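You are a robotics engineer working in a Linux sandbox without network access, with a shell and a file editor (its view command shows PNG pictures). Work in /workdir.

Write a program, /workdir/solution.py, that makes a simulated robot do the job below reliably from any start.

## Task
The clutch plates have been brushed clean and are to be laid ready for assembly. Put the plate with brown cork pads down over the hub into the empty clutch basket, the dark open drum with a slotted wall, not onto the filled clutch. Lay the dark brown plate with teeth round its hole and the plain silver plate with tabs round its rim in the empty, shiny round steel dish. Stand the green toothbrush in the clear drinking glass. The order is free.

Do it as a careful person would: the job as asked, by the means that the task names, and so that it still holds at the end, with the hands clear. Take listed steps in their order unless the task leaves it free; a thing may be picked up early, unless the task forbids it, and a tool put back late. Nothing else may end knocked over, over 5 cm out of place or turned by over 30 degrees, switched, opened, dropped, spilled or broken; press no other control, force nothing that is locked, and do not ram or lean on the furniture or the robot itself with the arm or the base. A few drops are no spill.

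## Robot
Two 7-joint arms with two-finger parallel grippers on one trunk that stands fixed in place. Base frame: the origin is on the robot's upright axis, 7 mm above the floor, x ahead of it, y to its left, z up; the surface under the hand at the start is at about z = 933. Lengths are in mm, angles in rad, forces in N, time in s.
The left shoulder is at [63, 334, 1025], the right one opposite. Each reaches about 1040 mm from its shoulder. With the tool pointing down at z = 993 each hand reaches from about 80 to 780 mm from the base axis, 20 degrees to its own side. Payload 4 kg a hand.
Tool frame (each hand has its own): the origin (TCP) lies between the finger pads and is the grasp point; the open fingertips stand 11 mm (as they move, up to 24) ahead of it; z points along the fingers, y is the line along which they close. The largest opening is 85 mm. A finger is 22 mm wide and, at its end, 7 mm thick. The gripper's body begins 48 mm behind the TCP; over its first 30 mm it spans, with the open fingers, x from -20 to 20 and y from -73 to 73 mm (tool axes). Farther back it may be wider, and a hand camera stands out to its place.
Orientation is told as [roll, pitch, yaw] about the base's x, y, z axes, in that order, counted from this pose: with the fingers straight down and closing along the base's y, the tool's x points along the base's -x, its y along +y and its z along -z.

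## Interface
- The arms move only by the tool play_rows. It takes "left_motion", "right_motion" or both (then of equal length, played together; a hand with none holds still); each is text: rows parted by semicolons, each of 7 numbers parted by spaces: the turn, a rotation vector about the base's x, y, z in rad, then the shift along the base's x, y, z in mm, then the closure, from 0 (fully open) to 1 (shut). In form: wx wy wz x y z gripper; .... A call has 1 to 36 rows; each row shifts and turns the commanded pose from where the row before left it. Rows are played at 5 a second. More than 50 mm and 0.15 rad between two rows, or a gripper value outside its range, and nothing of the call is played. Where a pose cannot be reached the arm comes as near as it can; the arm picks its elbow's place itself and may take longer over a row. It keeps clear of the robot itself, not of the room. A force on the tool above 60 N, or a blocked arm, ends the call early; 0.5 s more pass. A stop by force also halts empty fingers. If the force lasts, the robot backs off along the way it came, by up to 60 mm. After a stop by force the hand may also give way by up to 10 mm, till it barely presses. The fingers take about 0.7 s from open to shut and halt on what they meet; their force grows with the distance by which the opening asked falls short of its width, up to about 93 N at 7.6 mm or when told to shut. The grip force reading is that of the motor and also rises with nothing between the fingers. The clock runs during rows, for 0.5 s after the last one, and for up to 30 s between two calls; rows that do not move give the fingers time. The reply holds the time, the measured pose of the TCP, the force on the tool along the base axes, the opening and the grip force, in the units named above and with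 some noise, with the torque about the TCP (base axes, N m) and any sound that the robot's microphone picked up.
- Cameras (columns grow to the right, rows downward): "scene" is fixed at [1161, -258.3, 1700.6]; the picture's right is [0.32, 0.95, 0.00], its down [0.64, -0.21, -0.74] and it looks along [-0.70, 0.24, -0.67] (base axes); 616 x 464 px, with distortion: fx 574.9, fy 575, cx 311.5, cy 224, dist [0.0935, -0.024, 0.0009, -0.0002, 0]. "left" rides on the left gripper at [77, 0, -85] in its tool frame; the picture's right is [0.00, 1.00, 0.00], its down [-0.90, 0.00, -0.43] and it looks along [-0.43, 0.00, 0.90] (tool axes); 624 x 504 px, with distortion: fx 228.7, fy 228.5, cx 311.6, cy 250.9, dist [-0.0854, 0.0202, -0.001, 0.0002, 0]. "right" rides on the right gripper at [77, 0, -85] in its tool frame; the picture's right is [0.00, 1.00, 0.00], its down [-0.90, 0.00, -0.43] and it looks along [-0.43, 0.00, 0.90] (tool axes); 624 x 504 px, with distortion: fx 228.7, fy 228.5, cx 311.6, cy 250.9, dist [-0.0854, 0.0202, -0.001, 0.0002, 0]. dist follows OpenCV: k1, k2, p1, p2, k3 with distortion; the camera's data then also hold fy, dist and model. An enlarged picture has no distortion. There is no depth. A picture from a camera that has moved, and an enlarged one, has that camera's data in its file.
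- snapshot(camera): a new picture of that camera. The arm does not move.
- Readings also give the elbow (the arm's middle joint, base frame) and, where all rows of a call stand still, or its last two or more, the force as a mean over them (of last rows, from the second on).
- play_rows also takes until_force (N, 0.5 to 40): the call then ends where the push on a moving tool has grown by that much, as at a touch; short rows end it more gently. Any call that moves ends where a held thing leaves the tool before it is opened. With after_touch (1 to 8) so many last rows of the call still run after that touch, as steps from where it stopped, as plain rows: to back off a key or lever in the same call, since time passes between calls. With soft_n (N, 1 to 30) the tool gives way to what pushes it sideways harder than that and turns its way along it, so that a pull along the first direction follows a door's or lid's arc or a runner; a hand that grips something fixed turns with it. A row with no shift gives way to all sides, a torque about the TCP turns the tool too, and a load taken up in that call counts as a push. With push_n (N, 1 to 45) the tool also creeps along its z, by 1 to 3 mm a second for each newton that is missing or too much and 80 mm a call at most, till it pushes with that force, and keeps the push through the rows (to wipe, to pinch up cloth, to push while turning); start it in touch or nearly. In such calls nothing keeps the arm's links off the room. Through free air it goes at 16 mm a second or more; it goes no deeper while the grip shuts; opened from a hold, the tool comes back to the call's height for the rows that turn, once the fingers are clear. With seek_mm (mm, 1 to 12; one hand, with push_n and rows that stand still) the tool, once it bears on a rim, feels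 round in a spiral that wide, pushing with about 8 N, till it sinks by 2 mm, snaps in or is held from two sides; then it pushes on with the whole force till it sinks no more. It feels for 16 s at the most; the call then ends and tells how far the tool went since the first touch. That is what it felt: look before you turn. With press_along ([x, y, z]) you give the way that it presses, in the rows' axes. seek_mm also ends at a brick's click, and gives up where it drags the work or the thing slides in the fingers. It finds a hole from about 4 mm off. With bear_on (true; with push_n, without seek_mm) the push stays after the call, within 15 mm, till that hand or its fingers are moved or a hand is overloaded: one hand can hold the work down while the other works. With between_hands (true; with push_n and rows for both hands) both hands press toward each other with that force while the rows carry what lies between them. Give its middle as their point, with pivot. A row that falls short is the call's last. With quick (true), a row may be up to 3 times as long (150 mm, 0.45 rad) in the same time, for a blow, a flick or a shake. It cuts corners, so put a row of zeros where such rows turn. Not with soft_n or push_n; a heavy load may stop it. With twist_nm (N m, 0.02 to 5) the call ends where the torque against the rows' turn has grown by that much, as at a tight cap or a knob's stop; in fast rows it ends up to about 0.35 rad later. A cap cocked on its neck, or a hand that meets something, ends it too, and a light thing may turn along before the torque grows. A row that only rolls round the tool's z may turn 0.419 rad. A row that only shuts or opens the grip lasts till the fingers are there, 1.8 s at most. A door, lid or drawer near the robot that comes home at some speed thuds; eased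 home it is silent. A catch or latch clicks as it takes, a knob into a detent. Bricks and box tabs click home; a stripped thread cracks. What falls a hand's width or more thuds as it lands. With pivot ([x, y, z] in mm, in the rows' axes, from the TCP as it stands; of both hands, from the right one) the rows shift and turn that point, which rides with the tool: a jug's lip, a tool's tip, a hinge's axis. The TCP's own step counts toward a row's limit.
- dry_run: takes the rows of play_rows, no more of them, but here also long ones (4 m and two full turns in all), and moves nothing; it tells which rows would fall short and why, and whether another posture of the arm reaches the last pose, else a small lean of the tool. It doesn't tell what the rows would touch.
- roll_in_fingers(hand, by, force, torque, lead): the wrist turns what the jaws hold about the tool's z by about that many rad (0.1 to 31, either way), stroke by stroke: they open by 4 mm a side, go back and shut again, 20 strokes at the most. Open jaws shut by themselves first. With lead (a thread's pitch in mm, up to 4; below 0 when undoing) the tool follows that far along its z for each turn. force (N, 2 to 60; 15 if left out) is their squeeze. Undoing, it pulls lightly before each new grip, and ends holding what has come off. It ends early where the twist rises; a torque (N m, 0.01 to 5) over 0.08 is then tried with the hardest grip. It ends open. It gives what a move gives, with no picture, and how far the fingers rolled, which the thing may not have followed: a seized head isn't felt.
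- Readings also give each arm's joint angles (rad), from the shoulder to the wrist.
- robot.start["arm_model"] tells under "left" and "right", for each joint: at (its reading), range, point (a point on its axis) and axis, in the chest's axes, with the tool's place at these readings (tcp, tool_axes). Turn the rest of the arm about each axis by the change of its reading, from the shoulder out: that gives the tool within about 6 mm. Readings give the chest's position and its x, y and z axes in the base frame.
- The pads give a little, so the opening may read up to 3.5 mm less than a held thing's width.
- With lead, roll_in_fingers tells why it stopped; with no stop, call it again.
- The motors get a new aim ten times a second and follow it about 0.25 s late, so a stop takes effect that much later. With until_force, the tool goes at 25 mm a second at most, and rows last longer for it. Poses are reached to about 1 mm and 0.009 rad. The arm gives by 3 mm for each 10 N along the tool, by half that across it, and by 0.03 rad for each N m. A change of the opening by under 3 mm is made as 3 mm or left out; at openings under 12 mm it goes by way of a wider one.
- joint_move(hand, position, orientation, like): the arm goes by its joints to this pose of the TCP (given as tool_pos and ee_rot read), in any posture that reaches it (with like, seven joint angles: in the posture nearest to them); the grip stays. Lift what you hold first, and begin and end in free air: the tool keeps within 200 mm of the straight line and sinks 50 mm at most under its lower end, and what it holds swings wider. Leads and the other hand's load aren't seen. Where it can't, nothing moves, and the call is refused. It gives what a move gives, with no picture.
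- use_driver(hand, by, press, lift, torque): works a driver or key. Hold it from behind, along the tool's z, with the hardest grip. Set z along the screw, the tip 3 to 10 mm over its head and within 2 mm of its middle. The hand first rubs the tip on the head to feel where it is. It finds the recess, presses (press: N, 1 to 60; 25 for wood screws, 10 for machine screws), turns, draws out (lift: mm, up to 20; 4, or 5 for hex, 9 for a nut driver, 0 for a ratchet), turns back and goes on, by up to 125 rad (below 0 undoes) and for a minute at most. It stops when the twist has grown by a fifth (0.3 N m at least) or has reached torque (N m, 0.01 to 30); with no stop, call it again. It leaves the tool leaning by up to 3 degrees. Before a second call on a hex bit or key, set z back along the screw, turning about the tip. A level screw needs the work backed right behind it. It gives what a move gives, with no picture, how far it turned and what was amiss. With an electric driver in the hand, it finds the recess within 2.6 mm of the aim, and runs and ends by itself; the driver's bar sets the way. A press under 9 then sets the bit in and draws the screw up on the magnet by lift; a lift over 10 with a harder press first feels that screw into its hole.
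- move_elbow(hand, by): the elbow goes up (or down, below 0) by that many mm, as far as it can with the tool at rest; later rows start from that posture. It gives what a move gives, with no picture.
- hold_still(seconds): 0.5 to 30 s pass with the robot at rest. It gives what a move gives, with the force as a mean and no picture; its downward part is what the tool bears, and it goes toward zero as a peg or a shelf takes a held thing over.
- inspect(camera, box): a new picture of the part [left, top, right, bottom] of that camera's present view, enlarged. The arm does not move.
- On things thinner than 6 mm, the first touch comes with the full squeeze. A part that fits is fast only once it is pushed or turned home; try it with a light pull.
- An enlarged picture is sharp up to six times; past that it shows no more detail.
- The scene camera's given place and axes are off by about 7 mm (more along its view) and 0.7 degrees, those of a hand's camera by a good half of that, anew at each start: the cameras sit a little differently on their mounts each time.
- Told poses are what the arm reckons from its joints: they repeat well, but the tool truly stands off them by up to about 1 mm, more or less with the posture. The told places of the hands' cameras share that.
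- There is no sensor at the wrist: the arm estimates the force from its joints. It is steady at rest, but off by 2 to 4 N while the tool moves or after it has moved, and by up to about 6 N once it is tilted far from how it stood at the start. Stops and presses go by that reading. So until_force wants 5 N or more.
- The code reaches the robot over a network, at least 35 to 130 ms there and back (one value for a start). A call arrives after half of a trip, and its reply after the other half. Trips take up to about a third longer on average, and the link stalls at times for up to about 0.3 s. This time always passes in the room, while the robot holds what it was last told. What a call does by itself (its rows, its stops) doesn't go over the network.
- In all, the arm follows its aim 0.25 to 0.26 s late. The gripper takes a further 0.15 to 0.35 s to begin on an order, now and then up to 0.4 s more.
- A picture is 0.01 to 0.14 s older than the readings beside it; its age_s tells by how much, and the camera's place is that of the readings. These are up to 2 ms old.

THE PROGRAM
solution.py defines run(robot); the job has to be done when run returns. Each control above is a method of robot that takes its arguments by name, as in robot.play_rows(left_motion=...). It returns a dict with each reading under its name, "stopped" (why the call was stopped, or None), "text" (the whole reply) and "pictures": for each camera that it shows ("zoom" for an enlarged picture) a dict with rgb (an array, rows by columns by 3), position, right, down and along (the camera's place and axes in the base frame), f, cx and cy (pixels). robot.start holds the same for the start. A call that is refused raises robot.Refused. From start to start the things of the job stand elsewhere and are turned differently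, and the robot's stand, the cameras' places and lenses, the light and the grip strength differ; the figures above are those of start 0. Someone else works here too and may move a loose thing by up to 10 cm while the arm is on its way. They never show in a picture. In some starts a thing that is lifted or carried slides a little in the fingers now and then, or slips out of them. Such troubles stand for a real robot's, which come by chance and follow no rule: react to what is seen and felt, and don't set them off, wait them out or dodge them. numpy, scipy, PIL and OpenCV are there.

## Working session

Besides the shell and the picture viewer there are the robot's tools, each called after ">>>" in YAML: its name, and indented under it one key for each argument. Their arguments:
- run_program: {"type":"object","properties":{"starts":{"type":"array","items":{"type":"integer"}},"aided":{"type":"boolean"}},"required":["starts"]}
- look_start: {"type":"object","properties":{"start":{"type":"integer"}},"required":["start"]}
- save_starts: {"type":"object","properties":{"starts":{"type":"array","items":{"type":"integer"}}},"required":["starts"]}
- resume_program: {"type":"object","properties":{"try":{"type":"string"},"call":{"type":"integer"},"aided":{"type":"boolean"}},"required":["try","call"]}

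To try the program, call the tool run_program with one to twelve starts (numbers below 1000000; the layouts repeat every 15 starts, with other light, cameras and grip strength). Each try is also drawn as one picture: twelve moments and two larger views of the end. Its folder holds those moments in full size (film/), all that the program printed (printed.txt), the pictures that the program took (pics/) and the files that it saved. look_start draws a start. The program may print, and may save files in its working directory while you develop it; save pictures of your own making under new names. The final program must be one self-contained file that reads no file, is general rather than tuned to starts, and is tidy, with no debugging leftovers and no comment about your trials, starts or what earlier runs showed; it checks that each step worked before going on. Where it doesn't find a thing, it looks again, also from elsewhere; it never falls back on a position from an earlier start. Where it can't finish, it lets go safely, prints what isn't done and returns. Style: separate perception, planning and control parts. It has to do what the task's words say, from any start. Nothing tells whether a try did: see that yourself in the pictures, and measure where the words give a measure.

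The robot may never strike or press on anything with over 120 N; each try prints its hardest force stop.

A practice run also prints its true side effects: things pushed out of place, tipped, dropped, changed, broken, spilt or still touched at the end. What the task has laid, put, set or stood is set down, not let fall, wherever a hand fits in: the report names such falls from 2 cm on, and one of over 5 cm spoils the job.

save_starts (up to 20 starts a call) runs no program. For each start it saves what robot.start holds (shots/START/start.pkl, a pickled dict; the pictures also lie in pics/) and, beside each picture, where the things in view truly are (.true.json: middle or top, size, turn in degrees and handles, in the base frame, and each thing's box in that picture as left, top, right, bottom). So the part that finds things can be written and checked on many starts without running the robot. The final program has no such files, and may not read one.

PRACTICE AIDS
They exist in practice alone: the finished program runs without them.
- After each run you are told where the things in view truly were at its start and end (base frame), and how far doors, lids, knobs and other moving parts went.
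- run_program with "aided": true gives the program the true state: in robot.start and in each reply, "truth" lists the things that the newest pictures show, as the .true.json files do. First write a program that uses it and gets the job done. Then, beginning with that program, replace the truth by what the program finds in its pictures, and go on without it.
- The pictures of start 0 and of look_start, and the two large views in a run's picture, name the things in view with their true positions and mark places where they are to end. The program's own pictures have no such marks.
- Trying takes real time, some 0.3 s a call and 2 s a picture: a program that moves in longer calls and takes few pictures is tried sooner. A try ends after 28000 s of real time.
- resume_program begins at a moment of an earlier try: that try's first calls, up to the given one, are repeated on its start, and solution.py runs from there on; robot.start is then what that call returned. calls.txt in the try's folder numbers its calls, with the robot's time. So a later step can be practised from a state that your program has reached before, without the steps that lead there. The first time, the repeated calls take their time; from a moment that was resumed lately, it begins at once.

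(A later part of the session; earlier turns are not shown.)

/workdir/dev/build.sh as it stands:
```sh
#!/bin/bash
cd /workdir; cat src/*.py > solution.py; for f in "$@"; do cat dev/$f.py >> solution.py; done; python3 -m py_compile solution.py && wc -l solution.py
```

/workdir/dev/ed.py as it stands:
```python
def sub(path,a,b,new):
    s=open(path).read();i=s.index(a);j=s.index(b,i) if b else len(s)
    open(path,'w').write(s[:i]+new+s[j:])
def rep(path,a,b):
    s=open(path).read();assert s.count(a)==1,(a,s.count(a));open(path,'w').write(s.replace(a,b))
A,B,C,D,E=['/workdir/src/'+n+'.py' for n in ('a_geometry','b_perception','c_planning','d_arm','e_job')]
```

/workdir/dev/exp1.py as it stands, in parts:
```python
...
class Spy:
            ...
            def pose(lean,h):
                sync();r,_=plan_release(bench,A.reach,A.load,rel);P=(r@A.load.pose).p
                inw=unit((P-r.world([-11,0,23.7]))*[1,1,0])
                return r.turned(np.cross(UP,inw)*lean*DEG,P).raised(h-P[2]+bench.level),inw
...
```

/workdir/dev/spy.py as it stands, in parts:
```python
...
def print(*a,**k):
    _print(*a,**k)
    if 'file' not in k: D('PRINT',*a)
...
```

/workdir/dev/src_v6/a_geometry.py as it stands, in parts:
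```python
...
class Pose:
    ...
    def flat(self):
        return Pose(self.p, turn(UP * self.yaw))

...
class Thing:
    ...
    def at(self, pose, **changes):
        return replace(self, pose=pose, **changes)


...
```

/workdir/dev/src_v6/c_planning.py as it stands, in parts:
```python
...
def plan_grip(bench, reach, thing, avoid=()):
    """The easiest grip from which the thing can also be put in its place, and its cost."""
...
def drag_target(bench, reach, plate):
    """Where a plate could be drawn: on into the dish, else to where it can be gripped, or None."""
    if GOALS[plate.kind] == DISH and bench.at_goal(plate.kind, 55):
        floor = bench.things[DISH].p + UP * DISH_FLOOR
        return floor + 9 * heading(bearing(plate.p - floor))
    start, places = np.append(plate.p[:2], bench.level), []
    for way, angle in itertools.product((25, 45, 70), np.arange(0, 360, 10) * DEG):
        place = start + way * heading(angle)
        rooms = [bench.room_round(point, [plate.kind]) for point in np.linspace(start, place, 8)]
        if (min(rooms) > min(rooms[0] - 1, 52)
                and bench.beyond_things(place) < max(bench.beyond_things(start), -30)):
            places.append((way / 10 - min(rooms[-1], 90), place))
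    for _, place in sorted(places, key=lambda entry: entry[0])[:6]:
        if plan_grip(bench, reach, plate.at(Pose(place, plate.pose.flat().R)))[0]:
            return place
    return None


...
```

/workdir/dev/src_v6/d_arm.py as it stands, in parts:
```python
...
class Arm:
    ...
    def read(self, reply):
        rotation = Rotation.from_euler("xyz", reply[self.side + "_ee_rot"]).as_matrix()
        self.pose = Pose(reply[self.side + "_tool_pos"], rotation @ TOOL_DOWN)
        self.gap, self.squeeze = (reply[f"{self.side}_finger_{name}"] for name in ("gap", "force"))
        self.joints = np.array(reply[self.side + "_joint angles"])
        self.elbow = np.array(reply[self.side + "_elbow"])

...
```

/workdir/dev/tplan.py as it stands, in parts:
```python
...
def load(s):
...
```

```bash
cd /workdir && cat src/b_perception.py
```

```text
# ======================================================================================
# Perception
# ======================================================================================


def arc(radius, height, start=0.0, end=360.0, spacing=2.0):
    """Edge points (x, y, z, direction) along a circle round the thing's axis."""
    count = max(2, int(radius * (end - start) * DEG / spacing))
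    angles = (start + (end - start) * (np.arange(count) + 0.5) / count) * DEG
    return np.c_[radius * heading(angles) + UP * height, angles + np.pi / 2]


def stroke(a, b, height, spacing=1.0):
    """Edge points along a level straight line."""
    along = np.subtract(b, a)
    points = np.linspace(a, b, 2 + int(norm(along) / spacing))
    return np.c_[points, np.tile((height, bearing(along)), (len(points), 1))]


def repeated(count, *edges):
    """Edges repeated evenly round the thing's axis."""
    edges = np.vstack(edges)
    return np.vstack([np.c_[edges[:, :3] @ turn(UP * angle).T, edges[:, 3] + angle]
                      for angle in np.arange(count) * 2 * np.pi / count])


def flanks(inner, outer, height, spacing=1.0):
    """The line between two (radius, degrees) points, and its mirror image in the x axis."""
    return np.vstack([stroke(*(radius * heading(side * angle * DEG)[:2]
                               for radius, angle in (inner, outer)), height, spacing)
                      for side in (-1, 1)])


def tabbed_ring(height):
    return [arc(29.1, height, spacing=1.5),
            repeated(6, arc(50, height, 9, 51), stroke((55.1, -6), (55.1, 6), height, 2),
                     flanks((51, 7.45), (54.6, 7.75), height))]


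def brush_sides(margin=0.0):
    """Edge points round the handle and the neck, this far outside them."""
    profile = np.array([(-94.5 - margin, -margin), (-94 - margin, 3), (-88, 5.7), (-80, 7),
                        (-65, 7.5), (-45, 6.5), (-28, 5.8), (-20, 6.5), (0, 6.7), (10, 5.8),
                        (20, 4.5), (30, 3.7), (45, 3), (58, 3.3), (64, 5.6)]) + (0, margin)
    return np.vstack([stroke(a * (1, side), b * (1, side), BRUSH_AXIS, 9)
                      for a, b in itertools.pairwise(profile) for side in (-1, 1)])


class Outline:
    """A thing's edges: rough ones to search for, and all of them to fit.

    period is the turn, in degrees, after which it looks the same; slack is how far, in mm,
    its edges may seem to lie off the model's; needs is the share of them that has to be found.
    """

    def __init__(self, rough, edges=None, period=0.0, slack=0.5, needs=0.62):
        self.edges = np.vstack(edges or rough)
        self.rough = np.vstack(rough)
        self.rough = self.rough[::1 + len(self.rough) // 100]
        self.period, self.slack, self.needs = period * DEG, slack, needs
        self.radius = norm(self.edges[:, :2]).max()
        self.middle = UP * self.edges[:, 2].mean()


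HUB_EDGES = np.vstack([arc(7, HUB_TOP, spacing=0.8), arc(14.2, HUB_TOP, spacing=1.0)])
OUTLINES = {
    CORK: Outline([arc(29.1, 2.6), arc(37.4, 2.6), arc(50, 2.6)],
                  tabbed_ring(2.6) + [repeated(12, arc(37.4, 3.2, 3, 27),
                                               flanks((39, 1.7), (47, 1.7), 3.2, 3))], 60),
    TABBED: Outline([arc(29.1, 1.6), arc(50, 1.6)], tabbed_ring(1.6), 60),
    TOOTHED: Outline([arc(26, 1.2), arc(50, 1.2)],
                     [arc(50, 1.2), repeated(24, arc(27.5, 1.2, 5, 10),
                                             flanks((25.2, 2.2), (26.6, 3.1), 1.2, 2))], 15),
    BASKET: Outline([HUB_EDGES, arc(52.6, WALL_TOP), arc(54.9, WALL_TOP)],
                    [HUB_EDGES,
                     repeated(6, arc(52.6, WALL_TOP, 11, 49), arc(54.9, WALL_TOP, 11, 49),
                              flanks((53.5, 9.05), (54, 9.05), WALL_TOP, 0.2))], 60),
    DISH: Outline([arc(74.3, 40.5)], slack=1.2, needs=0.86),
    GLASS: Outline([arc(39, GLASS_TOP), arc(36.7, GLASS_TOP)], slack=0.8, needs=0.78),
    BRUSH: Outline([brush_sides()], period=360, slack=2.5),
}
BAR_NEEDS = 0.58


def middle_of(thing):
    return thing.pose.world(OUTLINES[thing.kind].middle)


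def sample(image, pixels):
    """The image's values at (column, row) places, given in one or two dimensions."""
    places = np.asarray(pixels, np.float32)
    values = cv2.remap(image, places.reshape(-1, places.shape[-2], 2), None, cv2.INTER_LINEAR)
    return values.reshape(places.shape[:-1] + image.shape[2:])


def camera_pose(picture):
    return Pose(picture["position"], np.stack([picture[k] for k in ("right", "down", "along")], 1))


class View:
    """An enlarged picture of a hand camera, with the part that the hand hides masked.

    correction is where the camera truly sits in its told frame; balls are in the base frame.
    """

    def __init__(self, picture, correction, balls):
        self.told = camera_pose(picture)
        self.pose = self.told @ correction
        self.focus, self.centre = picture["f"], np.array([picture["cx"], picture["cy"]])
        self.rgb = np.asarray(picture["rgb"], np.float32)
        self.tone = np.log(cv2.GaussianBlur(self.rgb, (0, 0), 1.0) + 15)
        self.slopes = [cv2.Sobel(self.tone, cv2.CV_32F, *order, scale=1 / 8)
                       for order in ((1, 0), (0, 1))]
        self.grain = max(0.002, np.percentile(abs(self.slopes[0].mean(2)), 40))
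        self.free = np.zeros(self.rgb.shape[:2], np.float32)
        self.free[4:-4, 4:-4] = 1
        self.hide(balls)

    def rays(self, pixels):
        flat = (np.asarray(pixels, float) - self.centre) / self.focus
        return unit(np.concatenate([flat, np.ones_like(flat[..., :1])], -1)) @ self.pose.R.T

    def hide(self, balls):
        height, width = self.free.shape
        rays = self.rays(np.stack(np.meshgrid(np.arange(3, width, 6), np.arange(3, height, 6)), -1))
        offsets, radii = balls[:, :3] - self.pose.p, np.maximum(balls[:, 3] + 2, 4.5)
        ahead = offsets @ self.pose.R[:, 2] > radii + 5
        cosines = np.sqrt(1 - (radii[ahead] / norm(offsets[ahead])) ** 2)
        clear = np.all(rays @ unit(offsets[ahead]).T < cosines, -1)
        self.free *= cv2.resize(clear.astype(np.float32), (width, height))

    def project(self, points, pose=None):
        q = (pose or self.pose).local(points)
        return self.centre + self.focus * q[..., :2] / np.maximum(q[..., 2:], 5.0)

    def shows(self, pixels):
        return sample(self.free, pixels) > 0.5

    def pixel_size(self, point):
        return max(self.pose.local(point)[2], 20.0) / self.focus

    def overhead(self, plane, half, cell):
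        """The tones and the free part on a square round a pose's origin; rows go along its y."""
        ticks = np.arange(-half, half + 1) * cell
        pixels = self.project(plane.world(np.stack(np.meshgrid(ticks, ticks, [0.0]), -1)[:, :, 0]))
        blur = max(0.3, 0.45 * cell / self.pixel_size(plane.p))
        free = cv2.erode(self.shows(pixels).astype(np.float32), np.ones((3, 3), np.uint8))
        return sample(cv2.GaussianBlur(self.tone, (0, 0), blur), pixels), free

    def edge_field(self, middle, half, cell):
        """On a level square: the cosine and sine of twice each edge's angle, and the free part."""
        tone, free = self.overhead(Pose(middle), half, cell)
        gx, gy = (cv2.Scharr(tone, cv2.CV_32F, *order, scale=1 / 32) for order in ((1, 0), (0, 1)))
        xx, yy, xy = (gx * gx).mean(2), (gy * gy).mean(2), (gx * gy).mean(2)
        power, across = xx + yy, heading(np.arctan2(2 * xy, xx - yy) / 2)[..., :2]
        cells = np.stack(np.meshgrid(*[np.arange(len(power))] * 2), -1)
        crest = power >= 0.85 * np.maximum(sample(power, cells + across),
                                           sample(power, cells - across))
        field = np.dstack([yy - xx, -2 * xy]) * (crest * free / (power + 0.015 ** 2))[..., None]
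        return np.dstack([1.3 * cv2.GaussianBlur(field, (0, 0), 0.7), free])

    def cast(self, points, level):
        """Where the points seem to lie on a level plane, and how enlarged."""
        zoom = (level - self.pose.p[2]) / (points[:, 2:] - self.pose.p[2])
        return (self.pose.p + (points - self.pose.p) * zoom)[:, :2], zoom

    def at_level(self, thing, level):
        """The thing at another height, and so scaled that it looks the same from here."""
        (place,), ((zoom,),) = self.cast(thing.p[None], level)
        return thing.at(Pose([*place, level], thing.pose.R), scale=thing.scale * zoom)


def grid(span, step):
    ticks = np.arange(-int(span / step), int(span / step) + 1) * step
    return np.stack(np.meshgrid(ticks, ticks), -1).reshape(-1, 2).astype(np.float32)


def leaning_poses(place):
    """Poses of a plate that leans on something, with its lower edge at this place's height."""
    return [Pose(place + UP * 50 * np.sin(lean * DEG), turn(heading(azimuth) * lean * DEG))
            for lean in range(8, 50, 8)
            for azimuth in np.linspace(0, 2 * np.pi, 4 + lean // 3, endpoint=False)]


def search_circles(view, guess, span, heights, poses=()):
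    """The likeliest places of a round thing within span of a guess.

    It is tried as the guess is tilted at all levels between two heights, and in the given poses.
    """
    outline = OUTLINES[guess.kind]
    cell = max(1.0, span / 89, 1.2 * view.pixel_size(guess.p))
    depths = view.pose.p[2] - outline.middle[2] - np.array(heights)
    steps = 1 + int(1.3 * abs(np.log(depths[0] / depths[1])) * outline.radius / cell)
    levels = np.linspace(*heights, 2 * steps + 1)[1::2]
    middle = np.append(guess.p[:2], np.mean(heights)) + outline.middle
    half = int((1.1 * span + outline.radius + np.ptp(heights) / 2 + 15) / cell)
    field, shifts = view.edge_field(middle, half, cell), grid(span, cell)
    points = outline.rough[:, :3] * guess.scale
    found = []
    for pose in [*(guess.pose.raised(level - guess.p[2]) for level in levels), *poses]:
        places, zoom = view.cast(pose.world(points), middle[2])
        along = view.cast(pose.world(points + heading(outline.rough[:, 3])), middle[2])[0] - places
        values = sample(field, np.float32((places - middle[:2]) / cell + half)[:, None]
                        + np.float32(zoom / cell)[:, None] * shifts)
        agreement = np.sum(values @ np.float32(heading(2 * bearing(along)))[..., None], 0)[:, 0]
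        score = agreement / np.maximum(values[..., 2].sum(0), 0.7 * len(points))
        for _ in range(3):
            peak = score.argmax()
            found.append((guess.at(pose.moved([*shifts[peak], 0])), score[peak]))
            score[norm(shifts - shifts[peak]) < span / 8 + 4] = 0
    best = []
    for thing, score in sorted(found, key=lambda entry: -entry[1]):
        if score > 0.2 and all(norm((thing.p - other.p)[:2]) > span / 8 + 4
                               or thing.pose.angle_to(other.pose) > 0.3 for other in best):
            best.append(thing)
    return best[:8 if poses else 4]


def light_bars(tone, cell):
    """From 0 to 1, where something as narrow as the brush is lighter or greener than its ground."""
    disc = cv2.getStructuringElement(cv2.MORPH_ELLIPSE, (int(11 / cell) * 2 + 1,) * 2)
    return np.clip(cv2.morphologyEx(tone[..., 1].copy(), cv2.MORPH_TOPHAT, disc) / 0.3 - 0.6, 0, 1)


def bar_pattern():
    """Points on the brush, weighted to a sum of 1, and points round it, to a sum of -1."""
    head = stroke((67, 0), (92, 0), BRUSH_AXIS, 3)
    beyond = repeated(2, stroke((98, 0), (118, 0), BRUSH_AXIS, 3))
    light, dark = np.vstack([brush_sides(-2.5), head]), np.vstack([brush_sides(2.5), beyond])
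    weights = np.repeat([1 / len(light), -1 / len(dark)], [len(light), len(dark)])
    return np.vstack([light, dark])[:, :3], weights


def search_bar(view, guess, span):
    """The brush within span mm and as many degrees of a guess, in the guess's plane, or None."""
    points, weights = bar_pattern()
    pose, sweep = guess.pose, min(span, 90)
    flips = (0, 180) if span > 12 else (0,)
    for cell, step in ((2.5, 3), (0.7, 0.5)):
        half = int((span + 125) / cell)
        tone, free = view.overhead(pose @ Pose(UP * BRUSH_AXIS), half, cell)
        field = cv2.GaussianBlur(light_bars(tone, cell) - 0.5, (0, 0), 1.2 / cell) * free
        shifts, tries = grid(span, cell), []
        for yaw, flip in itertools.product(np.arange(-sweep, sweep, step), flips):
            R = turn(UP * (yaw + flip) * DEG)
            cells = np.float32(points @ R[:2].T / cell + half)
            score = weights @ sample(field, cells[:, None] + shifts / cell)
            peak = score.argmax()
            shown = sample(free, cells + shifts[peak] / cell).mean()
            tries.append((score[peak], shown, pose @ Pose([*shifts[peak], 0], R)))
        score, shown, pose = max(tries, key=lambda entry: entry[0])
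        span, sweep = 8, 4
    return guess.at(pose) if score / max(shown, 0.7) > BAR_NEEDS else None


def place_bar(views, brush, level):
    """The brush at the height and slope that fit all views, or None if none do.

    It comes as it was matched in the first view, which leaves these two open.
    """
    points, weights = bar_pattern()
    cells = [view.pixel_size(brush.p) for view in views]
    fields = [cv2.GaussianBlur(light_bars(view.tone, cell) - 0.5, (0, 0), 1.2 / cell) * view.free
              for view, cell in zip(views, cells)]
    middle, along = middle_of(brush), brush.pose.R[:, 0]
    ray = middle - views[0].pose.p
    middles = np.array([middle + ray * (level + height - middle[2]) / ray[2] + along * shift
                        for height in np.arange(2, 75, 1.5) for shift in range(-30, 31, 3)])
    tries = []
    for slope, flip in itertools.product(np.arange(-44, 45, 2) * DEG, (1, -1)):
        x = flip * turn(unit(np.cross(ray, along)) * slope) @ along
        R = axes(x, UP - x * x[2])
        places = (points - UP * BRUSH_AXIS) @ R.T + middles[:, None]
        score = np.mean([sample(field, view.project(places)) @ weights
                         for view, field in zip(views, fields)], 0)
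        tries.append((score.max(), Pose(middles[score.argmax()] - R[:, 2] * BRUSH_AXIS, R)))
    score, pose = max(tries, key=lambda entry: entry[0])
    if pose.tilt < 5 * DEG:
        pose = Pose([*pose.p[:2], level] if pose.p[2] < level + 7 else pose.p, pose.flat().R)
    return brush.at(pose) if score > BAR_NEEDS else None


def search(view, guess, span, heights, fallen=False):
    """Places that are worth a closer look, the best first. A fallen thing may lie on others."""
    if guess.kind == BRUSH:
        guesses = [guess.at(guess.pose.raised(up)) for up in ((0, 25, 50) if fallen else (0,))]
        return list(filter(None, (search_bar(view, other, span) for other in guesses)))
    return search_circles(view, guess, span, heights, leaning_poses(guess.p) if fallen else ())


class Match:
    """A thing's model edges, each paired with the nearest clear edge in a view."""

    def __init__(self, view, thing, window, edges=None):
        outline = OUTLINES[thing.kind]
        edges = outline.edges if edges is None else edges
        self.view, self.thing = view, thing
        self.pixel = view.pixel_size(middle_of(thing))
        points = edges[:, :3] * thing.scale
        pixels = view.project(thing.pose.world(points))
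        along = unit(view.project(thing.pose.world(points + heading(edges[:, 3]))) - pixels)
        normals = along[:, ::-1] * (1, -1)
        width = max(2.0, window / self.pixel)
        steps = np.arange(-int(3 * width), int(3 * width) + 1) / 2
        places = pixels[:, None] + steps[:, None] * normals[:, None]
        slopes = np.stack([sample(slope, places) for slope in view.slopes], -1)
        across, beside = (np.sqrt(np.mean(np.einsum("nscd,nd->nsc", slopes, way) ** 2, -1))
                          for way in (normals, along))
        crest = (across == ndimage.maximum_filter1d(across, 5)) & (across > 2.2 * beside)
        crest &= (across > 3 * view.grain) & view.shows(places)
        crest[:, [0, -1]] = False
        pick = np.argmax(crest * np.sqrt(across) * np.exp(-(steps / width) ** 2), 1)
        self.shown = view.shows(pixels)
        self.offsets = np.where(crest.any(1), steps[pick] * self.pixel, np.inf)
        used = self.shown & np.isfinite(self.offsets)
        self.points, self.normals = edges[used, :3], normals[used]
        self.pixels = places[np.arange(len(pick)), pick][used]
        self.borne_out = used & (abs(self.offsets) <= max(outline.slack, 1.2 * self.pixel))
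        self.support = self.borne_out.sum() / max(self.shown.sum(), 0.2 * len(edges))
        self.closeness = np.mean(used * np.exp(-(self.offsets / max(1.0, outline.slack)) ** 2))

    def misses(self, thing, camera=None):
        """How far, in mm, the edges of the thing so placed lie from those in the view."""
        pixels = self.view.project(thing.pose.world(self.points * thing.scale), camera)
        return np.sum((pixels - self.pixels) * self.normals, 1) * self.pixel


def freedom(shift=20.0, rise=20.0, yaw=0.3, tilt=0.0, scale=0.0, mount=(0.0, 0.0)):
    """How far a fit may be expected to change each figure; 0 holds it."""
    return np.array([shift, shift, rise, tilt, tilt, yaw, scale, *np.repeat(mount, 3)])


def adjust(thing, matches, free, tolerance):
    """Place the thing (and the camera on its mount) to fit the matches in the least squares."""
    loose = free > 0
    loose[5] &= OUTLINES[thing.kind].period > 0

    def changed(x):
        change = np.zeros(len(free))
        change[loose] = x * free[loose]
        pose = Pose(thing.p + change[:3], turn(change[3:6]) @ thing.pose.R)
        return (thing.at(pose, scale=thing.scale * np.exp(change[6])),
                Pose(change[7:10], turn(change[10:])))

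    def misses(x):
        placed, mount = changed(x)
        return np.concatenate([match.misses(placed, match.view.pose @ mount) for match in matches])

    def residuals(x):
        miss = misses(x)
        return np.r_[np.sign(miss) * tolerance * np.sqrt(np.log1p((miss / tolerance) ** 2)), 3 * x]

    best = least_squares(residuals, np.zeros(loose.sum()), method="lm", ftol=1e-4).x
    return *changed(best), np.percentile(np.append(abs(misses(best)), 0), 80)


def fit(view, thing, free, windows=(1.5, 0.8, 0.5)):
    """Draw the model onto the view's edges, within ever narrower windows."""
    for window in windows:
        window = max(window, OUTLINES[thing.kind].slack)
        thing = adjust(thing, [Match(view, thing, window)], free, window / 2)[0]
    return Match(view, thing, OUTLINES[thing.kind].slack)


def best_turn(view, thing, yaws):
    """The thing turned about its own axis by whichever of these angles the view bears out best."""
    turned = [thing.at(thing.pose @ Pose(np.zeros(3), turn(UP * yaw))) for yaw in yaws]
    return max(turned, key=lambda other: Match(view, other, 1.2).closeness)


def turned_like(match, other):
    """The same match, with the thing turned by whole periods to lie nearest to another."""
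    thing, outline = match.thing, OUTLINES[other.kind]
    spin = turn_vector(thing.pose.R.T @ other.pose.R)[2]
    whole = Pose(np.zeros(3), turn(UP * (spin - wrap(spin, outline.period))))
    return Match(match.view, thing.at(thing.pose @ whole), outline.slack)


def tones_at(match, points):
    """The tones at points of a thing's model, where they show."""
    pixels = match.view.project(match.thing.pose.world(points * match.thing.scale))
    return sample(match.view.tone, pixels)[match.view.shows(pixels)]


def ring_tones(match, radii, height):
    return tones_at(match, np.vstack([arc(radius, height)[:, :3] for radius in radii]))


def looks_like_brush(match):
    """Whether a bar is lighter than its ground, and green in part unless it may have rolled."""
    handle, ground = (tones_at(match, brush_sides(margin)[:, :3]) for margin in (-3, 14))
    if min(len(handle), len(ground)) < 10:
        return False
    red, green, blue = handle.T
    return (np.median(green) > np.percentile(ground[:, 1], 40) + 0.25
            and (match.thing.askew or np.mean(green - np.maximum(red, blue) > 0.2) > 0.1))


def has_cork(match):
    """Whether the outer part of a tabbed ring is much browner than its inner part."""
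    outer, inner = ring_tones(match, (40, 43, 46), 3), ring_tones(match, (31.5, 34.5), 3)
    if min(len(outer), len(inner)) < 10:
        return False
    return np.median(outer[:, 0] - outer[:, 2]) - np.median(inner[:, 0] - inner[:, 2]) > 0.2


def is_filled(match):
    """Whether a light plate covers a basket's well, which is dark when it is empty."""
    well, rim = ring_tones(match, (36, 40, 44), WALL_TOP), ring_tones(match, (53.7,), WALL_TOP)
    if min(len(well), len(rim)) < 10:
        return False
    return np.median(well) > np.median(rim) - 0.2


def is_clear(match):
    """Whether the ground shows through within a dark rim, as it does in a glass."""
    inside, rim, ground = (ring_tones(match, radii, GLASS_TOP)
                           for radii in (range(5, 31, 5), (38,), (44, 48)))
    if min(len(inside), len(rim), len(ground)) < 10:
        return False
    return (np.median(abs(inside - np.median(ground, 0))) < 0.3
            and np.median(rim) < np.median(inside) + 0.2)


def refine(view, thing):
    """Fit a thing that has been placed roughly and whose turn is not known yet."""
    outline = OUTLINES[thing.kind]
    if thing.kind == BRUSH:
        return Match(view, thing, outline.slack)
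    free = freedom(tilt=0.15 * thing.askew)
    for window in (3.0, 1.5):
        thing = adjust(thing, [Match(view, thing, window, outline.rough)], free, window / 2)[0]
    if outline.period:
        thing = best_turn(view, thing, np.arange(-outline.period, outline.period, 3 * DEG) / 2)
    return fit(view, thing, free)


def is_sound(match, shown=0.6):
    """Whether the view shows enough of the thing, and this thing rather than a like one."""
    thing = match.thing
    if match.support < OUTLINES[thing.kind].needs or match.shown.mean() < shown:
        return False
    if thing.kind == BRUSH:
        return looks_like_brush(match)
    return thing.kind not in (CORK, TABBED) or has_cork(match) == (thing.kind == CORK)


def recognise(view, guess, span, heights, shown=0.6):
    """The thing's best match near a guess, or None."""
    best = None
    for thing in search(view, guess, span, heights):
        match = refine(view, thing)
        if is_sound(match, shown) and not (best and best.support > match.support):
            best = match
        if best and best.support > 0.85:
            break
    return best


def is_likely(match):
    """Whether a match in a wide view is worth a closer look."""
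    needs = max(0.45, OUTLINES[match.thing.kind].needs - 0.25)
    return match.support > needs and match.shown.mean() > 0.7


def identify(view, lead):
    """The match of a lead in a closer view; None if it is nothing, or only a like thing."""
    match = recognise(view, lead, 15, lead.p[2] + np.array([-15, 15]), shown=0.75)
    if match and lead.kind == GLASS and not is_clear(match):
        return None
    basket = match if lead.kind == BASKET else None
    if match and lead.kind in PLATES:
        place = match.thing.p
        basket = recognise(view, Thing(BASKET, Pose(place)), 30, place[2] + np.array([-50, 0]))
    return None if basket and is_filled(basket) else match


def follow(view, plate):
    """Fit a plate that may have shifted, turned or tilted a little, or return None."""
    free = freedom(shift=5, rise=3, tilt=0.1)
    match = fit(view, plate, free)
    for tilt in itertools.product((0, -0.2, 0.2), repeat=2):
        if match.support > 0.85:
            break
        start = plate.at(plate.pose.turned([*tilt, 0], plate.p))
        start = fit(view, start, freedom(yaw=0, tilt=0.2), (8, 5, 3, 1.5)).thing
        other = fit(view, best_turn(view, start, np.arange(-24, 25, 1.5) * DEG), free)
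        match = max(match, other, key=lambda m: m.support)
    return match if is_sound(match, 0.25) else None


def follow_goal(view, goal):
    """A goal under the hand, fitted to the little that shows of it; None if it is not there."""
    edges, fitted = HUB_EDGES if goal.kind == BASKET else None, goal
    if Match(view, goal, 1.2, edges).shown.mean() < 0.25:
        return goal
    for window in (4.0, 2.0, 1.2):
        match = Match(view, fitted, window, edges)
        fitted = adjust(fitted, [match], freedom(2, 0, 0), window / 2)[0]
    return fitted if Match(view, fitted, 1.2, edges).support > 0.55 else None


def find_block(view, plate, level):
    """The block under a raised plate, as its pose and its half length, half width and height.

    It is the rectangle that is lighter than its ground and has the tone seen in the plate's hole.
    """
    half, cell = 55, 2.5
    tone, free = view.overhead(Pose(plate.p), half, cell)
    places = np.stack(np.meshgrid(*[np.arange(-half, half + 1)] * 2), -1)
    radii = norm(places) * cell / plate.scale
    free *= (radii < 22) | (radii > OUTLINES[plate.kind].radius + 2)
    unlike = np.mean((tone - np.median(tone[radii < 10], 0)) ** 2, 2)
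    alike = (np.exp(-unlike / 0.22 ** 2) - 0.5) * free
    reaches = np.arange(3, 46)
    x0, x1, y0, y1 = np.ix_(half - reaches, half + reaches, half - reaches, half + reaches)
    best = []
    for yaw in np.arange(0, 90, 2) * DEG:
        cells = places @ turn(UP * yaw)[:2, :2].T + half
        slope_y, slope_x = np.gradient(sample(tone.mean(2), cells))
        left, right, low, high = (
            np.cumsum((np.clip(slope / 0.06, 0, 1) - 0.5) * sample(free, cells), axis)
            for slope, axis in ((slope_x, 0), (-slope_x, 0), (slope_y, 1), (-slope_y, 1)))
        area = 0.3 * sample(alike, cells).cumsum(0).cumsum(1)
        score = (((area + right + high)[y1, x1] + (left - area - high)[y1, x0])
                 + ((low - area - right)[y0, x1] + (area - left - low)[y0, x0]))
        sides = reaches[list(np.unravel_index(score.argmax(), score.shape))] * cell
        best.append((score.max(), yaw, *sides))
    _, yaw, left, right, low, high = max(best)
    pose = Pose(np.append(plate.p[:2], level), turn(UP * yaw))
    pose @= Pose([(right - left) / 2, (high - low) / 2, 0])
    return pose, ((left + right) / 2 + 2, (low + high) / 2 + 2, plate.p[2] - level)


def standing_share(views, glass):
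    """How much of a line that leans in the glass, at best, the views show as a light bar."""
    distances = []
    for view in views:
        pixel = view.pixel_size(glass.p + UP * 90)
        bars = ndimage.binary_opening(light_bars(view.tone, pixel) > 0.3, iterations=int(2 / pixel))
        distances.append(np.float32(ndimage.distance_transform_edt(~bars) * pixel))
    along = np.arange(20, 150, 4)[:, None]
    leans = np.arange(15, 46, 2)[:, None, None] * DEG
    best = 0.0
    for azimuth, skew, offset in itertools.product(np.arange(0, 360, 4) * DEG,
                                                   (-0.5, -0.25, 0, 0.25, 0.5), (14, 22)):
        foot = glass.p + (UP * GLASS_FLOOR - heading(azimuth + skew) * offset) * glass.scale
        points = foot + along * (heading(azimuth) * np.sin(leans) + UP * np.cos(leans))
        light = [view.shows(view.project(points)) & (sample(distance, view.project(points)) < 3)
                 for view, distance in zip(views, distances)]
        best = max(best, np.mean(light, (0, 2)).max())
    return best
```

```bash
cd /workdir && python3 - <<'E'
exec(open('dev/ed.py').read())
rep(C,'''    for _, place in sorted(places, key=lambda entry: entry[0])[:6]:
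        if plan_grip(bench, reach, plate.at(Pose(place, plate.pose.flat().R)))[0]:
            return place
    return None
''','''    places = [place for _, place in sorted(places, key=lambda entry: entry[0])]
    for place in places[:6]:
        if plan_grip(bench, reach, plate.at(Pose(place, plate.pose.flat().R)))[0]:
            return place
    return places[0] if places else None
''')
rep(C,'''"""Where a plate could be drawn: on into the dish, else to where it can be gripped, or None."""''','''"""Where a plate could be drawn: on into the dish, else to where there is more room, or None."""''')
E
dev/build.sh spy x_hang
```

```text
2068 solution.py
```

>>> run_program:
  starts: [2,17,47,5,10,13]
  aided: true

```text
start 2: the program ran to its end; ended at 146 s after 100 calls; force stops 0; side effects: none; picture: runs/039_start2/film.png
truly, at the start (base frame, mm): cork-lined clutch plate middle [821.0, 205.0, 944.0], turned -98.0 degrees; clutch basket top [707.0, 42.0, 945.0], turned -92.0 degrees; toothed clutch plate middle [631.0, -157.0, 988.0], turned -92.0 degrees; steel parts dish middle [865.0, -3.0, 963.0], turned -92.0 degrees; tabbed clutch plate middle [651.0, 214.0, 993.0], turned -92.0 degrees; green toothbrush middle [582.0, 163.0, 950.0], turned -91.0 degrees; tumbler middle [477.0, -359.0, 988.0], turned 82.0 degrees; wood offcut middle [631.0, -157.0, 965.0], turned -2.0 degrees
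truly, at the end (base frame, mm): cork-lined clutch plate middle [706.0, 41.0, 947.0], turned -90.0 degrees; clutch basket top [706.0, 41.0, 945.0], turned -91.0 degrees; toothed clutch plate middle [631.0, -157.0, 988.0], turned -92.0 degrees; steel parts dish middle [865.0, -3.0, 963.0], turned -92.0 degrees; tabbed clutch plate middle [651.0, 214.0, 993.0], turned -92.0 degrees; green toothbrush middle [582.0, 163.0, 950.0], turned -91.0 degrees; tumbler middle [477.0, -359.0, 988.0], turned 82.0 degrees
truly, parts that move: idle screw of the near carburettor turns from 0 (shut) to 720 (open) degrees: 0 at the start, 0 to 0 on the way, 0 at the end
Done.

start 17: the program ran to its end; ended at 144 s after 93 calls; force stops 0; side effects: none; picture: runs/039_start17/film.png
truly, at the start (base frame, mm): cork-lined clutch plate middle [821.0, 206.0, 944.0], turned -98.0 degrees; clutch basket top [707.0, 42.0, 945.0], turned -92.0 degrees; toothed clutch plate middle [631.0, -156.0, 988.0], turned -92.0 degrees; steel parts dish middle [865.0, -3.0, 963.0], turned -92.0 degrees; tabbed clutch plate middle [651.0, 214.0, 993.0], turned -92.0 degrees; green toothbrush middle [582.0, 164.0, 950.0], turned -91.0 degrees; tumbler middle [478.0, -359.0, 988.0], turned 82.0 degrees; wood offcut middle [631.0, -156.0, 965.0], turned -2.0 degrees; wood offcut middle [681.0, 222.0, 967.0], turned -92.0 degrees
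truly, at the end (base frame, mm): cork-lined clutch plate middle [706.0, 42.0, 947.0], turned -92.0 degrees; clutch basket top [706.0, 41.0, 945.0], turned -92.0 degrees; toothed clutch plate middle [631.0, -156.0, 988.0], turned -92.0 degrees; steel parts dish middle [865.0, -3.0, 963.0], turned -92.0 degrees; tabbed clutch plate middle [651.0, 214.0, 993.0], turned -92.0 degrees; green toothbrush middle [582.0, 164.0, 950.0], turned -91.0 degrees; tumbler middle [478.0, -359.0, 988.0], turned 82.0 degrees
Done.

start 47: the program ran to its end; ended at 140 s after 97 calls; force stops 0; side effects: none; picture: runs/039_start47/film.png
truly, at the start (base frame, mm): cork-lined clutch plate middle [821.0, 206.0, 944.0], turned -98.0 degrees; clutch basket top [707.0, 42.0, 945.0], turned -92.0 degrees; toothed clutch plate middle [631.0, -156.0, 988.0], turned -92.0 degrees; steel parts dish middle [865.0, -3.0, 963.0], turned -92.0 degrees; tabbed clutch plate middle [651.0, 214.0, 993.0], turned -92.0 degrees; green toothbrush middle [582.0, 164.0, 950.0], turned -91.0 degrees; tumbler middle [478.0, -359.0, 988.0], turned 82.0 degrees; wood offcut middle [631.0, -156.0, 965.0], turned -2.0 degrees
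truly, at the end (base frame, mm): cork-lined clutch plate middle [706.0, 41.0, 947.0], turned -89.0 degrees; clutch basket top [706.0, 41.0, 945.0], turned -91.0 degrees; toothed clutch plate middle [631.0, -156.0, 988.0], turned -92.0 degrees; steel parts dish middle [865.0, -3.0, 963.0], turned -92.0 degrees; tabbed clutch plate middle [651.0, 214.0, 993.0], turned -92.0 degrees; green toothbrush middle [582.0, 164.0, 950.0], turned -91.0 degrees; tumbler middle [478.0, -359.0, 988.0], turned 82.0 degrees
Done.

start 5: the program ran to its end; ended at 137 s after 86 calls; force stops 0; side effects: none; picture: runs/039_start5/film.png
truly, at the start (base frame, mm): cork-lined clutch plate middle [735.0, 219.0, 949.0], turned 22.0 degrees; clutch basket top [518.0, 54.0, 950.0], turned -96.0 degrees; toothed clutch plate middle [426.0, -137.0, 993.0], turned -96.0 degrees; steel parts dish middle [673.0, -4.0, 969.0], turned -96.0 degrees; tabbed clutch plate middle [478.0, 231.0, 998.0], turned -96.0 degrees; green toothbrush middle [324.0, 85.0, 955.0], turned -77.0 degrees; tumbler middle [332.0, -348.0, 994.0], turned 134.0 degrees; wood offcut middle [426.0, -137.0, 970.0], turned -6.0 degrees; wood offcut middle [508.0, 236.0, 973.0], turned -96.0 degrees; empty clutch basket middle [518.0, 54.0, 973.0], turned -96.0 degrees; hardwood board middle [674.0, -214.0, 954.0], turned -96.0 degrees; red rag middle [700.0, -187.0, 965.0], its own corners [[569.0, -135.0, 961.0], [628.0, -272.0, 961.0], [807.0, -278.0, 959.0], [726.0, -91.0, 955.0]], 54% lying open
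truly, at the end (base frame, mm): cork-lined clutch plate middle [518.0, 54.0, 952.0], turned -98.0 degrees; clutch basket top [518.0, 54.0, 950.0], turned -97.0 degrees; toothed clutch plate middle [426.0, -137.0, 993.0], turned -96.0 degrees; steel parts dish middle [673.0, -4.0, 969.0], turned -96.0 degrees; tabbed clutch plate middle [478.0, 231.0, 998.0], turned -96.0 degrees; green toothbrush middle [324.0, 85.0, 955.0], turned -77.0 degrees; tumbler middle [332.0, -348.0, 994.0], turned 134.0 degrees; oiling brush middle [463.0, -609.0, 955.0], turned 84.0 degrees; steel wash tray middle [569.0, -611.0, 985.0], turned -96.0 degrees
cork plate: the cork plate is not in the fingers
Done.

start 10: the program ran to its end; ended at 183 s after 129 calls; force stops 0; side effects: none; picture: runs/039_start10/film.png
truly, at the start (base frame, mm): cork-lined clutch plate middle [762.0, 183.0, 944.0], turned -64.0 degrees; clutch basket top [569.0, 64.0, 945.0], turned -95.0 degrees; toothed clutch plate middle [484.0, -130.0, 988.0], turned -95.0 degrees; steel parts dish middle [726.0, 11.0, 963.0], turned -95.0 degrees; tabbed clutch plate middle [523.0, 239.0, 993.0], turned -95.0 degrees; green toothbrush middle [419.0, 172.0, 949.0], turned 63.0 degrees; tumbler middle [498.0, -383.0, 988.0], turned 148.0 degrees; wood offcut middle [484.0, -130.0, 965.0], turned -5.0 degrees; empty clutch basket middle [569.0, 64.0, 967.0], turned -95.0 degrees
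truly, at the end (base frame, mm): cork-lined clutch plate middle [569.0, 63.0, 947.0], turned -95.0 degrees; clutch basket top [569.0, 64.0, 945.0], turned -95.0 degrees; toothed clutch plate middle [484.0, -130.0, 988.0], turned -95.0 degrees; steel parts dish middle [726.0, 11.0, 963.0], turned -95.0 degrees; tabbed clutch plate middle [523.0, 239.0, 993.0], turned -95.0 degrees; green toothbrush middle [419.0, 172.0, 949.0], turned 63.0 degrees; tumbler middle [498.0, -383.0, 988.0], turned 148.0 degrees; oiling brush middle [535.0, -600.0, 950.0], turned 85.0 degrees
Done.

start 13: the program ran to its end; ended at 137 s after 93 calls; force stops 0; side effects: none; picture: runs/039_start13/film.png
truly, at the start (base frame, mm): cork-lined clutch plate middle [741.0, 270.0, 938.0], turned 135.0 degrees; clutch basket top [535.0, 121.0, 939.0], turned -87.0 degrees; toothed clutch plate middle [474.0, -82.0, 982.0], turned -87.0 degrees; steel parts dish middle [696.0, 88.0, 957.0], turned -87.0 degrees; tabbed clutch plate middle [467.0, 289.0, 987.0], turned -87.0 degrees; green toothbrush middle [355.0, 227.0, 944.0], turned -100.0 degrees; tumbler middle [514.0, -385.0, 982.0], turned 88.0 degrees; wood offcut middle [474.0, -82.0, 959.0], turned 3.0 degrees; wood offcut middle [497.0, 299.0, 961.0], turned -87.0 degrees; empty clutch basket middle [535.0, 121.0, 962.0], turned -87.0 degrees
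truly, at the end (base frame, mm): cork-lined clutch plate middle [535.0, 121.0, 941.0], turned 95.0 degrees; clutch basket top [535.0, 121.0, 939.0], turned -87.0 degrees; toothed clutch plate middle [474.0, -82.0, 982.0], turned -87.0 degrees; steel parts dish middle [696.0, 88.0, 957.0], turned -87.0 degrees; tabbed clutch plate middle [467.0, 289.0, 987.0], turned -87.0 degrees; green toothbrush middle [355.0, 227.0, 944.0], turned -100.0 degrees; tumbler middle [514.0, -385.0, 982.0], turned 88.0 degrees; oiling brush middle [584.0, -543.0, 944.0], turned 93.0 degrees
Done.
```

```bash
cd /workdir && tail -22 runs/039_start5/debug.txt | cut -c1-170; echo; tail -24 runs/039_start10/debug.txt | cut -c1-170; dev/build.sh; python3 dev/lint.py; awk 'length>100' solution.py
```

```text
 60.8 #40   recognis [sight] sup 0.95 vis 1.00 clutch 518,49,941 t0 s0.973 E 0.7,-4.1,-6.0 y-0 T0
 62.9 #42   recognis [sight] sup 0.97 vis 1.00 clutch 516,53,941 t0 s0.973 E -1.1,-0.7,-6.3 y-0 T0
 62.9 #42 level clutch 517,53,948 t0 s0.947 E -0.2,-0.2,0.2 y-0 T0 [(array([-0.8,  1.5, -0.7]), array([ 0.8, -0.2,  1. ]))]
 66.8 #45   recognis [sight] sup 1.00 vis 1.00 tabbed 477,230,1000 t0 s1.000 E -0.6,-0.5,2.7 y-0 T0
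 68.0 #47  block [508.1 234.8 948.2] 84 [64.5 64.5 52.6] [([508.0, 236.0, 973.0], -96.0)]
 70.7 #49   recognis [sight] sup 1.00 vis 1.00 toothe 426,-136,991 t0 s1.000 E 0.2,0.4,-1.2 y-0 T0
 71.8 #51  block [ 427.3 -138.   948.2] 84 [45.8 80.8 43.7] [([426.0, -137.0, 970.0], -6.0)]
 73.7 #53   recognis [sight] sup 0.99 vis 1.00 clutch 517,53,948 t0 s0.947 E -0.1,-0.6,0.1 y-0 T0
 76.0 #55   recognis [sight] sup 0.99 vis 1.00 cork p 734,219,941 t0 s0.986 E -0.3,0.6,-6.2 y-0 T0
 79.5 #57   recognis [look_again] sup 1.00 vis 0.62 cork p 734,218,949 t0 s0.955 E -0.2,-0.1,1.4 y-0 T0
 83.0 #59   recognis [look_again] sup 1.00 vis 0.68 cork p 734,219,948 t0 s0.961 E -0.0,0.3,0.1 y-0 T0
 88.7 #62  touch left pitch 45 cork p 734,219,946 t0 s0.967 E -0.0,0.6,-1.0 y-0 T0
 92.2 #65   follow [check_load] sup 1.00 vis 0.58 cork p 734,219,955 t0 s0.967 E -0.1,0.1,-1.1 y-0 T0
 92.2 #65 picked gap 20.4 force 40.5
102.1 #68   ! move_elbow None [('left hand out of reach, approached as far as the a', 'row 1')]
102.1 #68 PRINT cork plate: the cork plate is not in the fingers
103.5 #69 let go cork p 517,53,946 t0 s0.967 E -1.1,-2.5,-27.9 y2 T1
109.2 #73   recognis [sight] sup 0.95 vis 1.00 cork p 518,56,973 t1 s0.967 E -0.1,0.1,-0.3 y0 T1
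109.2 #74   goal clutch 517,53,948 t0 s0.947 E -0.0,-0.3,0.2 y-0 T0 
131.0 #83   recognis [sight] sup 0.90 vis 1.00 cork p 517,53,949 t0 s0.967 E -0.4,-0.1,-0.5 y-0 T0
137.0 #86 PRINT Done.
137.0 #86 cpu 23.731516916

 82.2 #62   recognis [sight] sup 1.00 vis 1.00 cork p 761,182,942 t0 s0.956 E -0.5,-0.6,0.2 y-0 T0
 87.4 #64   ! move_elbow None [('left hand out of reach, approached as far as the a', 'row 1')]
 87.4 #65   recognis [look_again] sup 1.00 vis 0.64 cork p 762,182,941 t0 s0.959 E 0.7,-0.3,-0.6 y-0 T0
 90.2 #67   recognis [look_again] sup 1.00 vis 0.68 cork p 762,183,941 t0 s0.957 E 0.3,0.2,-0.4 y-0 T0
 96.8 #72  touch left pitch 45 cork p 762,183,941 t0 s0.955 E 0.2,0.2,-0.1 y-0 T0
 99.7 #75   follow [check_load] sup 1.00 vis 0.59 cork p 762,182,951 t1 s0.955 E 0.9,0.4,-0.7 y-0 T0
 99.7 #75 picked gap 20.4 force 30.3
103.5 #77   follow [check_load] sup 0.99 vis 0.59 cork p 569,64,1002 t0 s0.955 E 0.3,-0.5,0.8 y-1 T1
103.5 #78   goal clutch 570,63,941 t0 s0.945 E 1.1,-0.4,-0.3 y-0 T0 
105.8 #81   goal clutch 569,63,941 t0 s0.945 E 1.0,-0.4,-0.3 y-0 T0 
105.8 #82   follow [check_load] sup 0.99 vis 0.59 cork p 570,63,984 t0 s0.955 E 0.3,0.2,0.4 y-1 T1
108.3 #86   follow [check_load] sup 0.97 vis 0.59 cork p 569,64,984 t0 s0.955 E 0.6,-0.6,0.2 y-1 T1
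110.7 #90   follow [check_load] sup 0.98 vis 0.58 cork p 569,62,984 t0 s0.955 E 0.4,-0.3,0.4 y-1 T1
113.2 #93 FORCED twist -16
115.9 #95 let go cork p 570,64,984 t0 s0.955 E 2.0,0.0,16.5 y-1 T0
121.0 #99   recognis [sight] sup 0.98 vis 1.00 cork p 568,63,967 t1 s0.955 E 0.2,-0.0,-0.2 y-1 T0
121.0 #100   goal clutch 569,63,941 t0 s0.945 E 0.4,-0.1,-0.3 y-0 T0 
139.7 #108   recognis [sight] sup 0.99 vis 1.00 cork p 569,63,967 t0 s0.955 E -0.1,0.5,-0.5 y-1 T0
139.7 #109   goal clutch 569,63,941 t0 s0.945 E 0.3,-0.1,-0.3 y-0 T0 
158.4 #117   recognis [sight] sup 0.99 vis 1.00 cork p 568,63,967 t1 s0.955 E 0.3,0.3,-0.2 y-0 T0
158.4 #118   goal clutch 569,64,941 t0 s0.945 E 0.1,0.0,-0.3 y-0 T0 
177.0 #126   recognis [sight] sup 0.90 vis 1.00 cork p 569,62,945 t0 s0.955 E 0.3,-0.0,0.8 y-1 T0
182.7 #129 PRINT Done.
182.7 #129 cpu 25.575387999
1979 solution.py
unused run
undefined set()
```

```bash
cd /workdir && python3 - <<'E'
import pickle,numpy as np,glob
np.set_printoptions(precision=2,suppress=True,linewidth=200)
T=pickle.load(open('runs/039_start5/trace.pkl','rb'))
for t in T:
    r=t['r']
    if 63<=t['n']<=69:
        h='left'
        print(t['n'],r['clock'],t['call'][:6],t['lab'][:28].ljust(28),np.array(r[h+'_joint angles']),'p',np.array(r[h+'_tool_pos']),r['left_finger_gap'],r['left_finger_force'],r['stopped'])
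# all elbow moves with a load, over all traces
n=lost=0
for f in sorted(glob.glob('runs/0[23]*/trace.pkl')):
    try: T=pickle.load(open(f,'rb'))
    except Exception: continue
    for a,b in zip(T,T[1:]):
        if b['call']=='move_elbow':
            h=b['kw']['hand']
            if a['r'][h+'_finger_force']>10:
                n+=1
                if b['r'][h+'_finger_force']<5: lost+=1;print(f,b['n'],b['r']['clock']-a['r']['clock'])
print(n,lost)
E
```

```text
63 90.8 play_r set_fingers<pick<put_away<wo [ 0.65  0.68  0.34  1.45  0.68  0.56 -1.32] p [740.7 180.8 972.1] 20.4 39.5 None
64 92.2 play_r pick<put_away<work_at<<lambd [ 0.64  0.67  0.33  1.44  0.67  0.59 -1.3 ] p [740.7 180.6 981.3] 20.4 40.5 None
66 95.6 play_r go_in_stages<travel<travel<b [-0.17  0.46 -0.72  1.6   0.39  0.59 -0.08] p [ 628.3  102.7 1039.6] 20.4 39.7 None
67 98.4 play_r go_in_stages<travel<travel<b [-0.63  0.9  -1.44  1.63  0.24  0.94  1.04] p [ 481.2   66.6 1034.9] 20.4 39.8 None
68 102.1 move_e go_in_stages<travel<travel<b [ 0.06  0.43 -0.07  1.65 -0.82  1.2   1.93] p [ 481.3   66.4 1035.4] 13.7 0.2 None
69 103.5 play_r set_fingers<let_go<recover<w [ 0.06  0.43 -0.07  1.65 -0.82  1.2   1.93] p [ 481.3   66.3 1035.5] 26.4 0.0 None
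runs/039_start5/trace.pkl 68 3.6999999999999886
38 1
```

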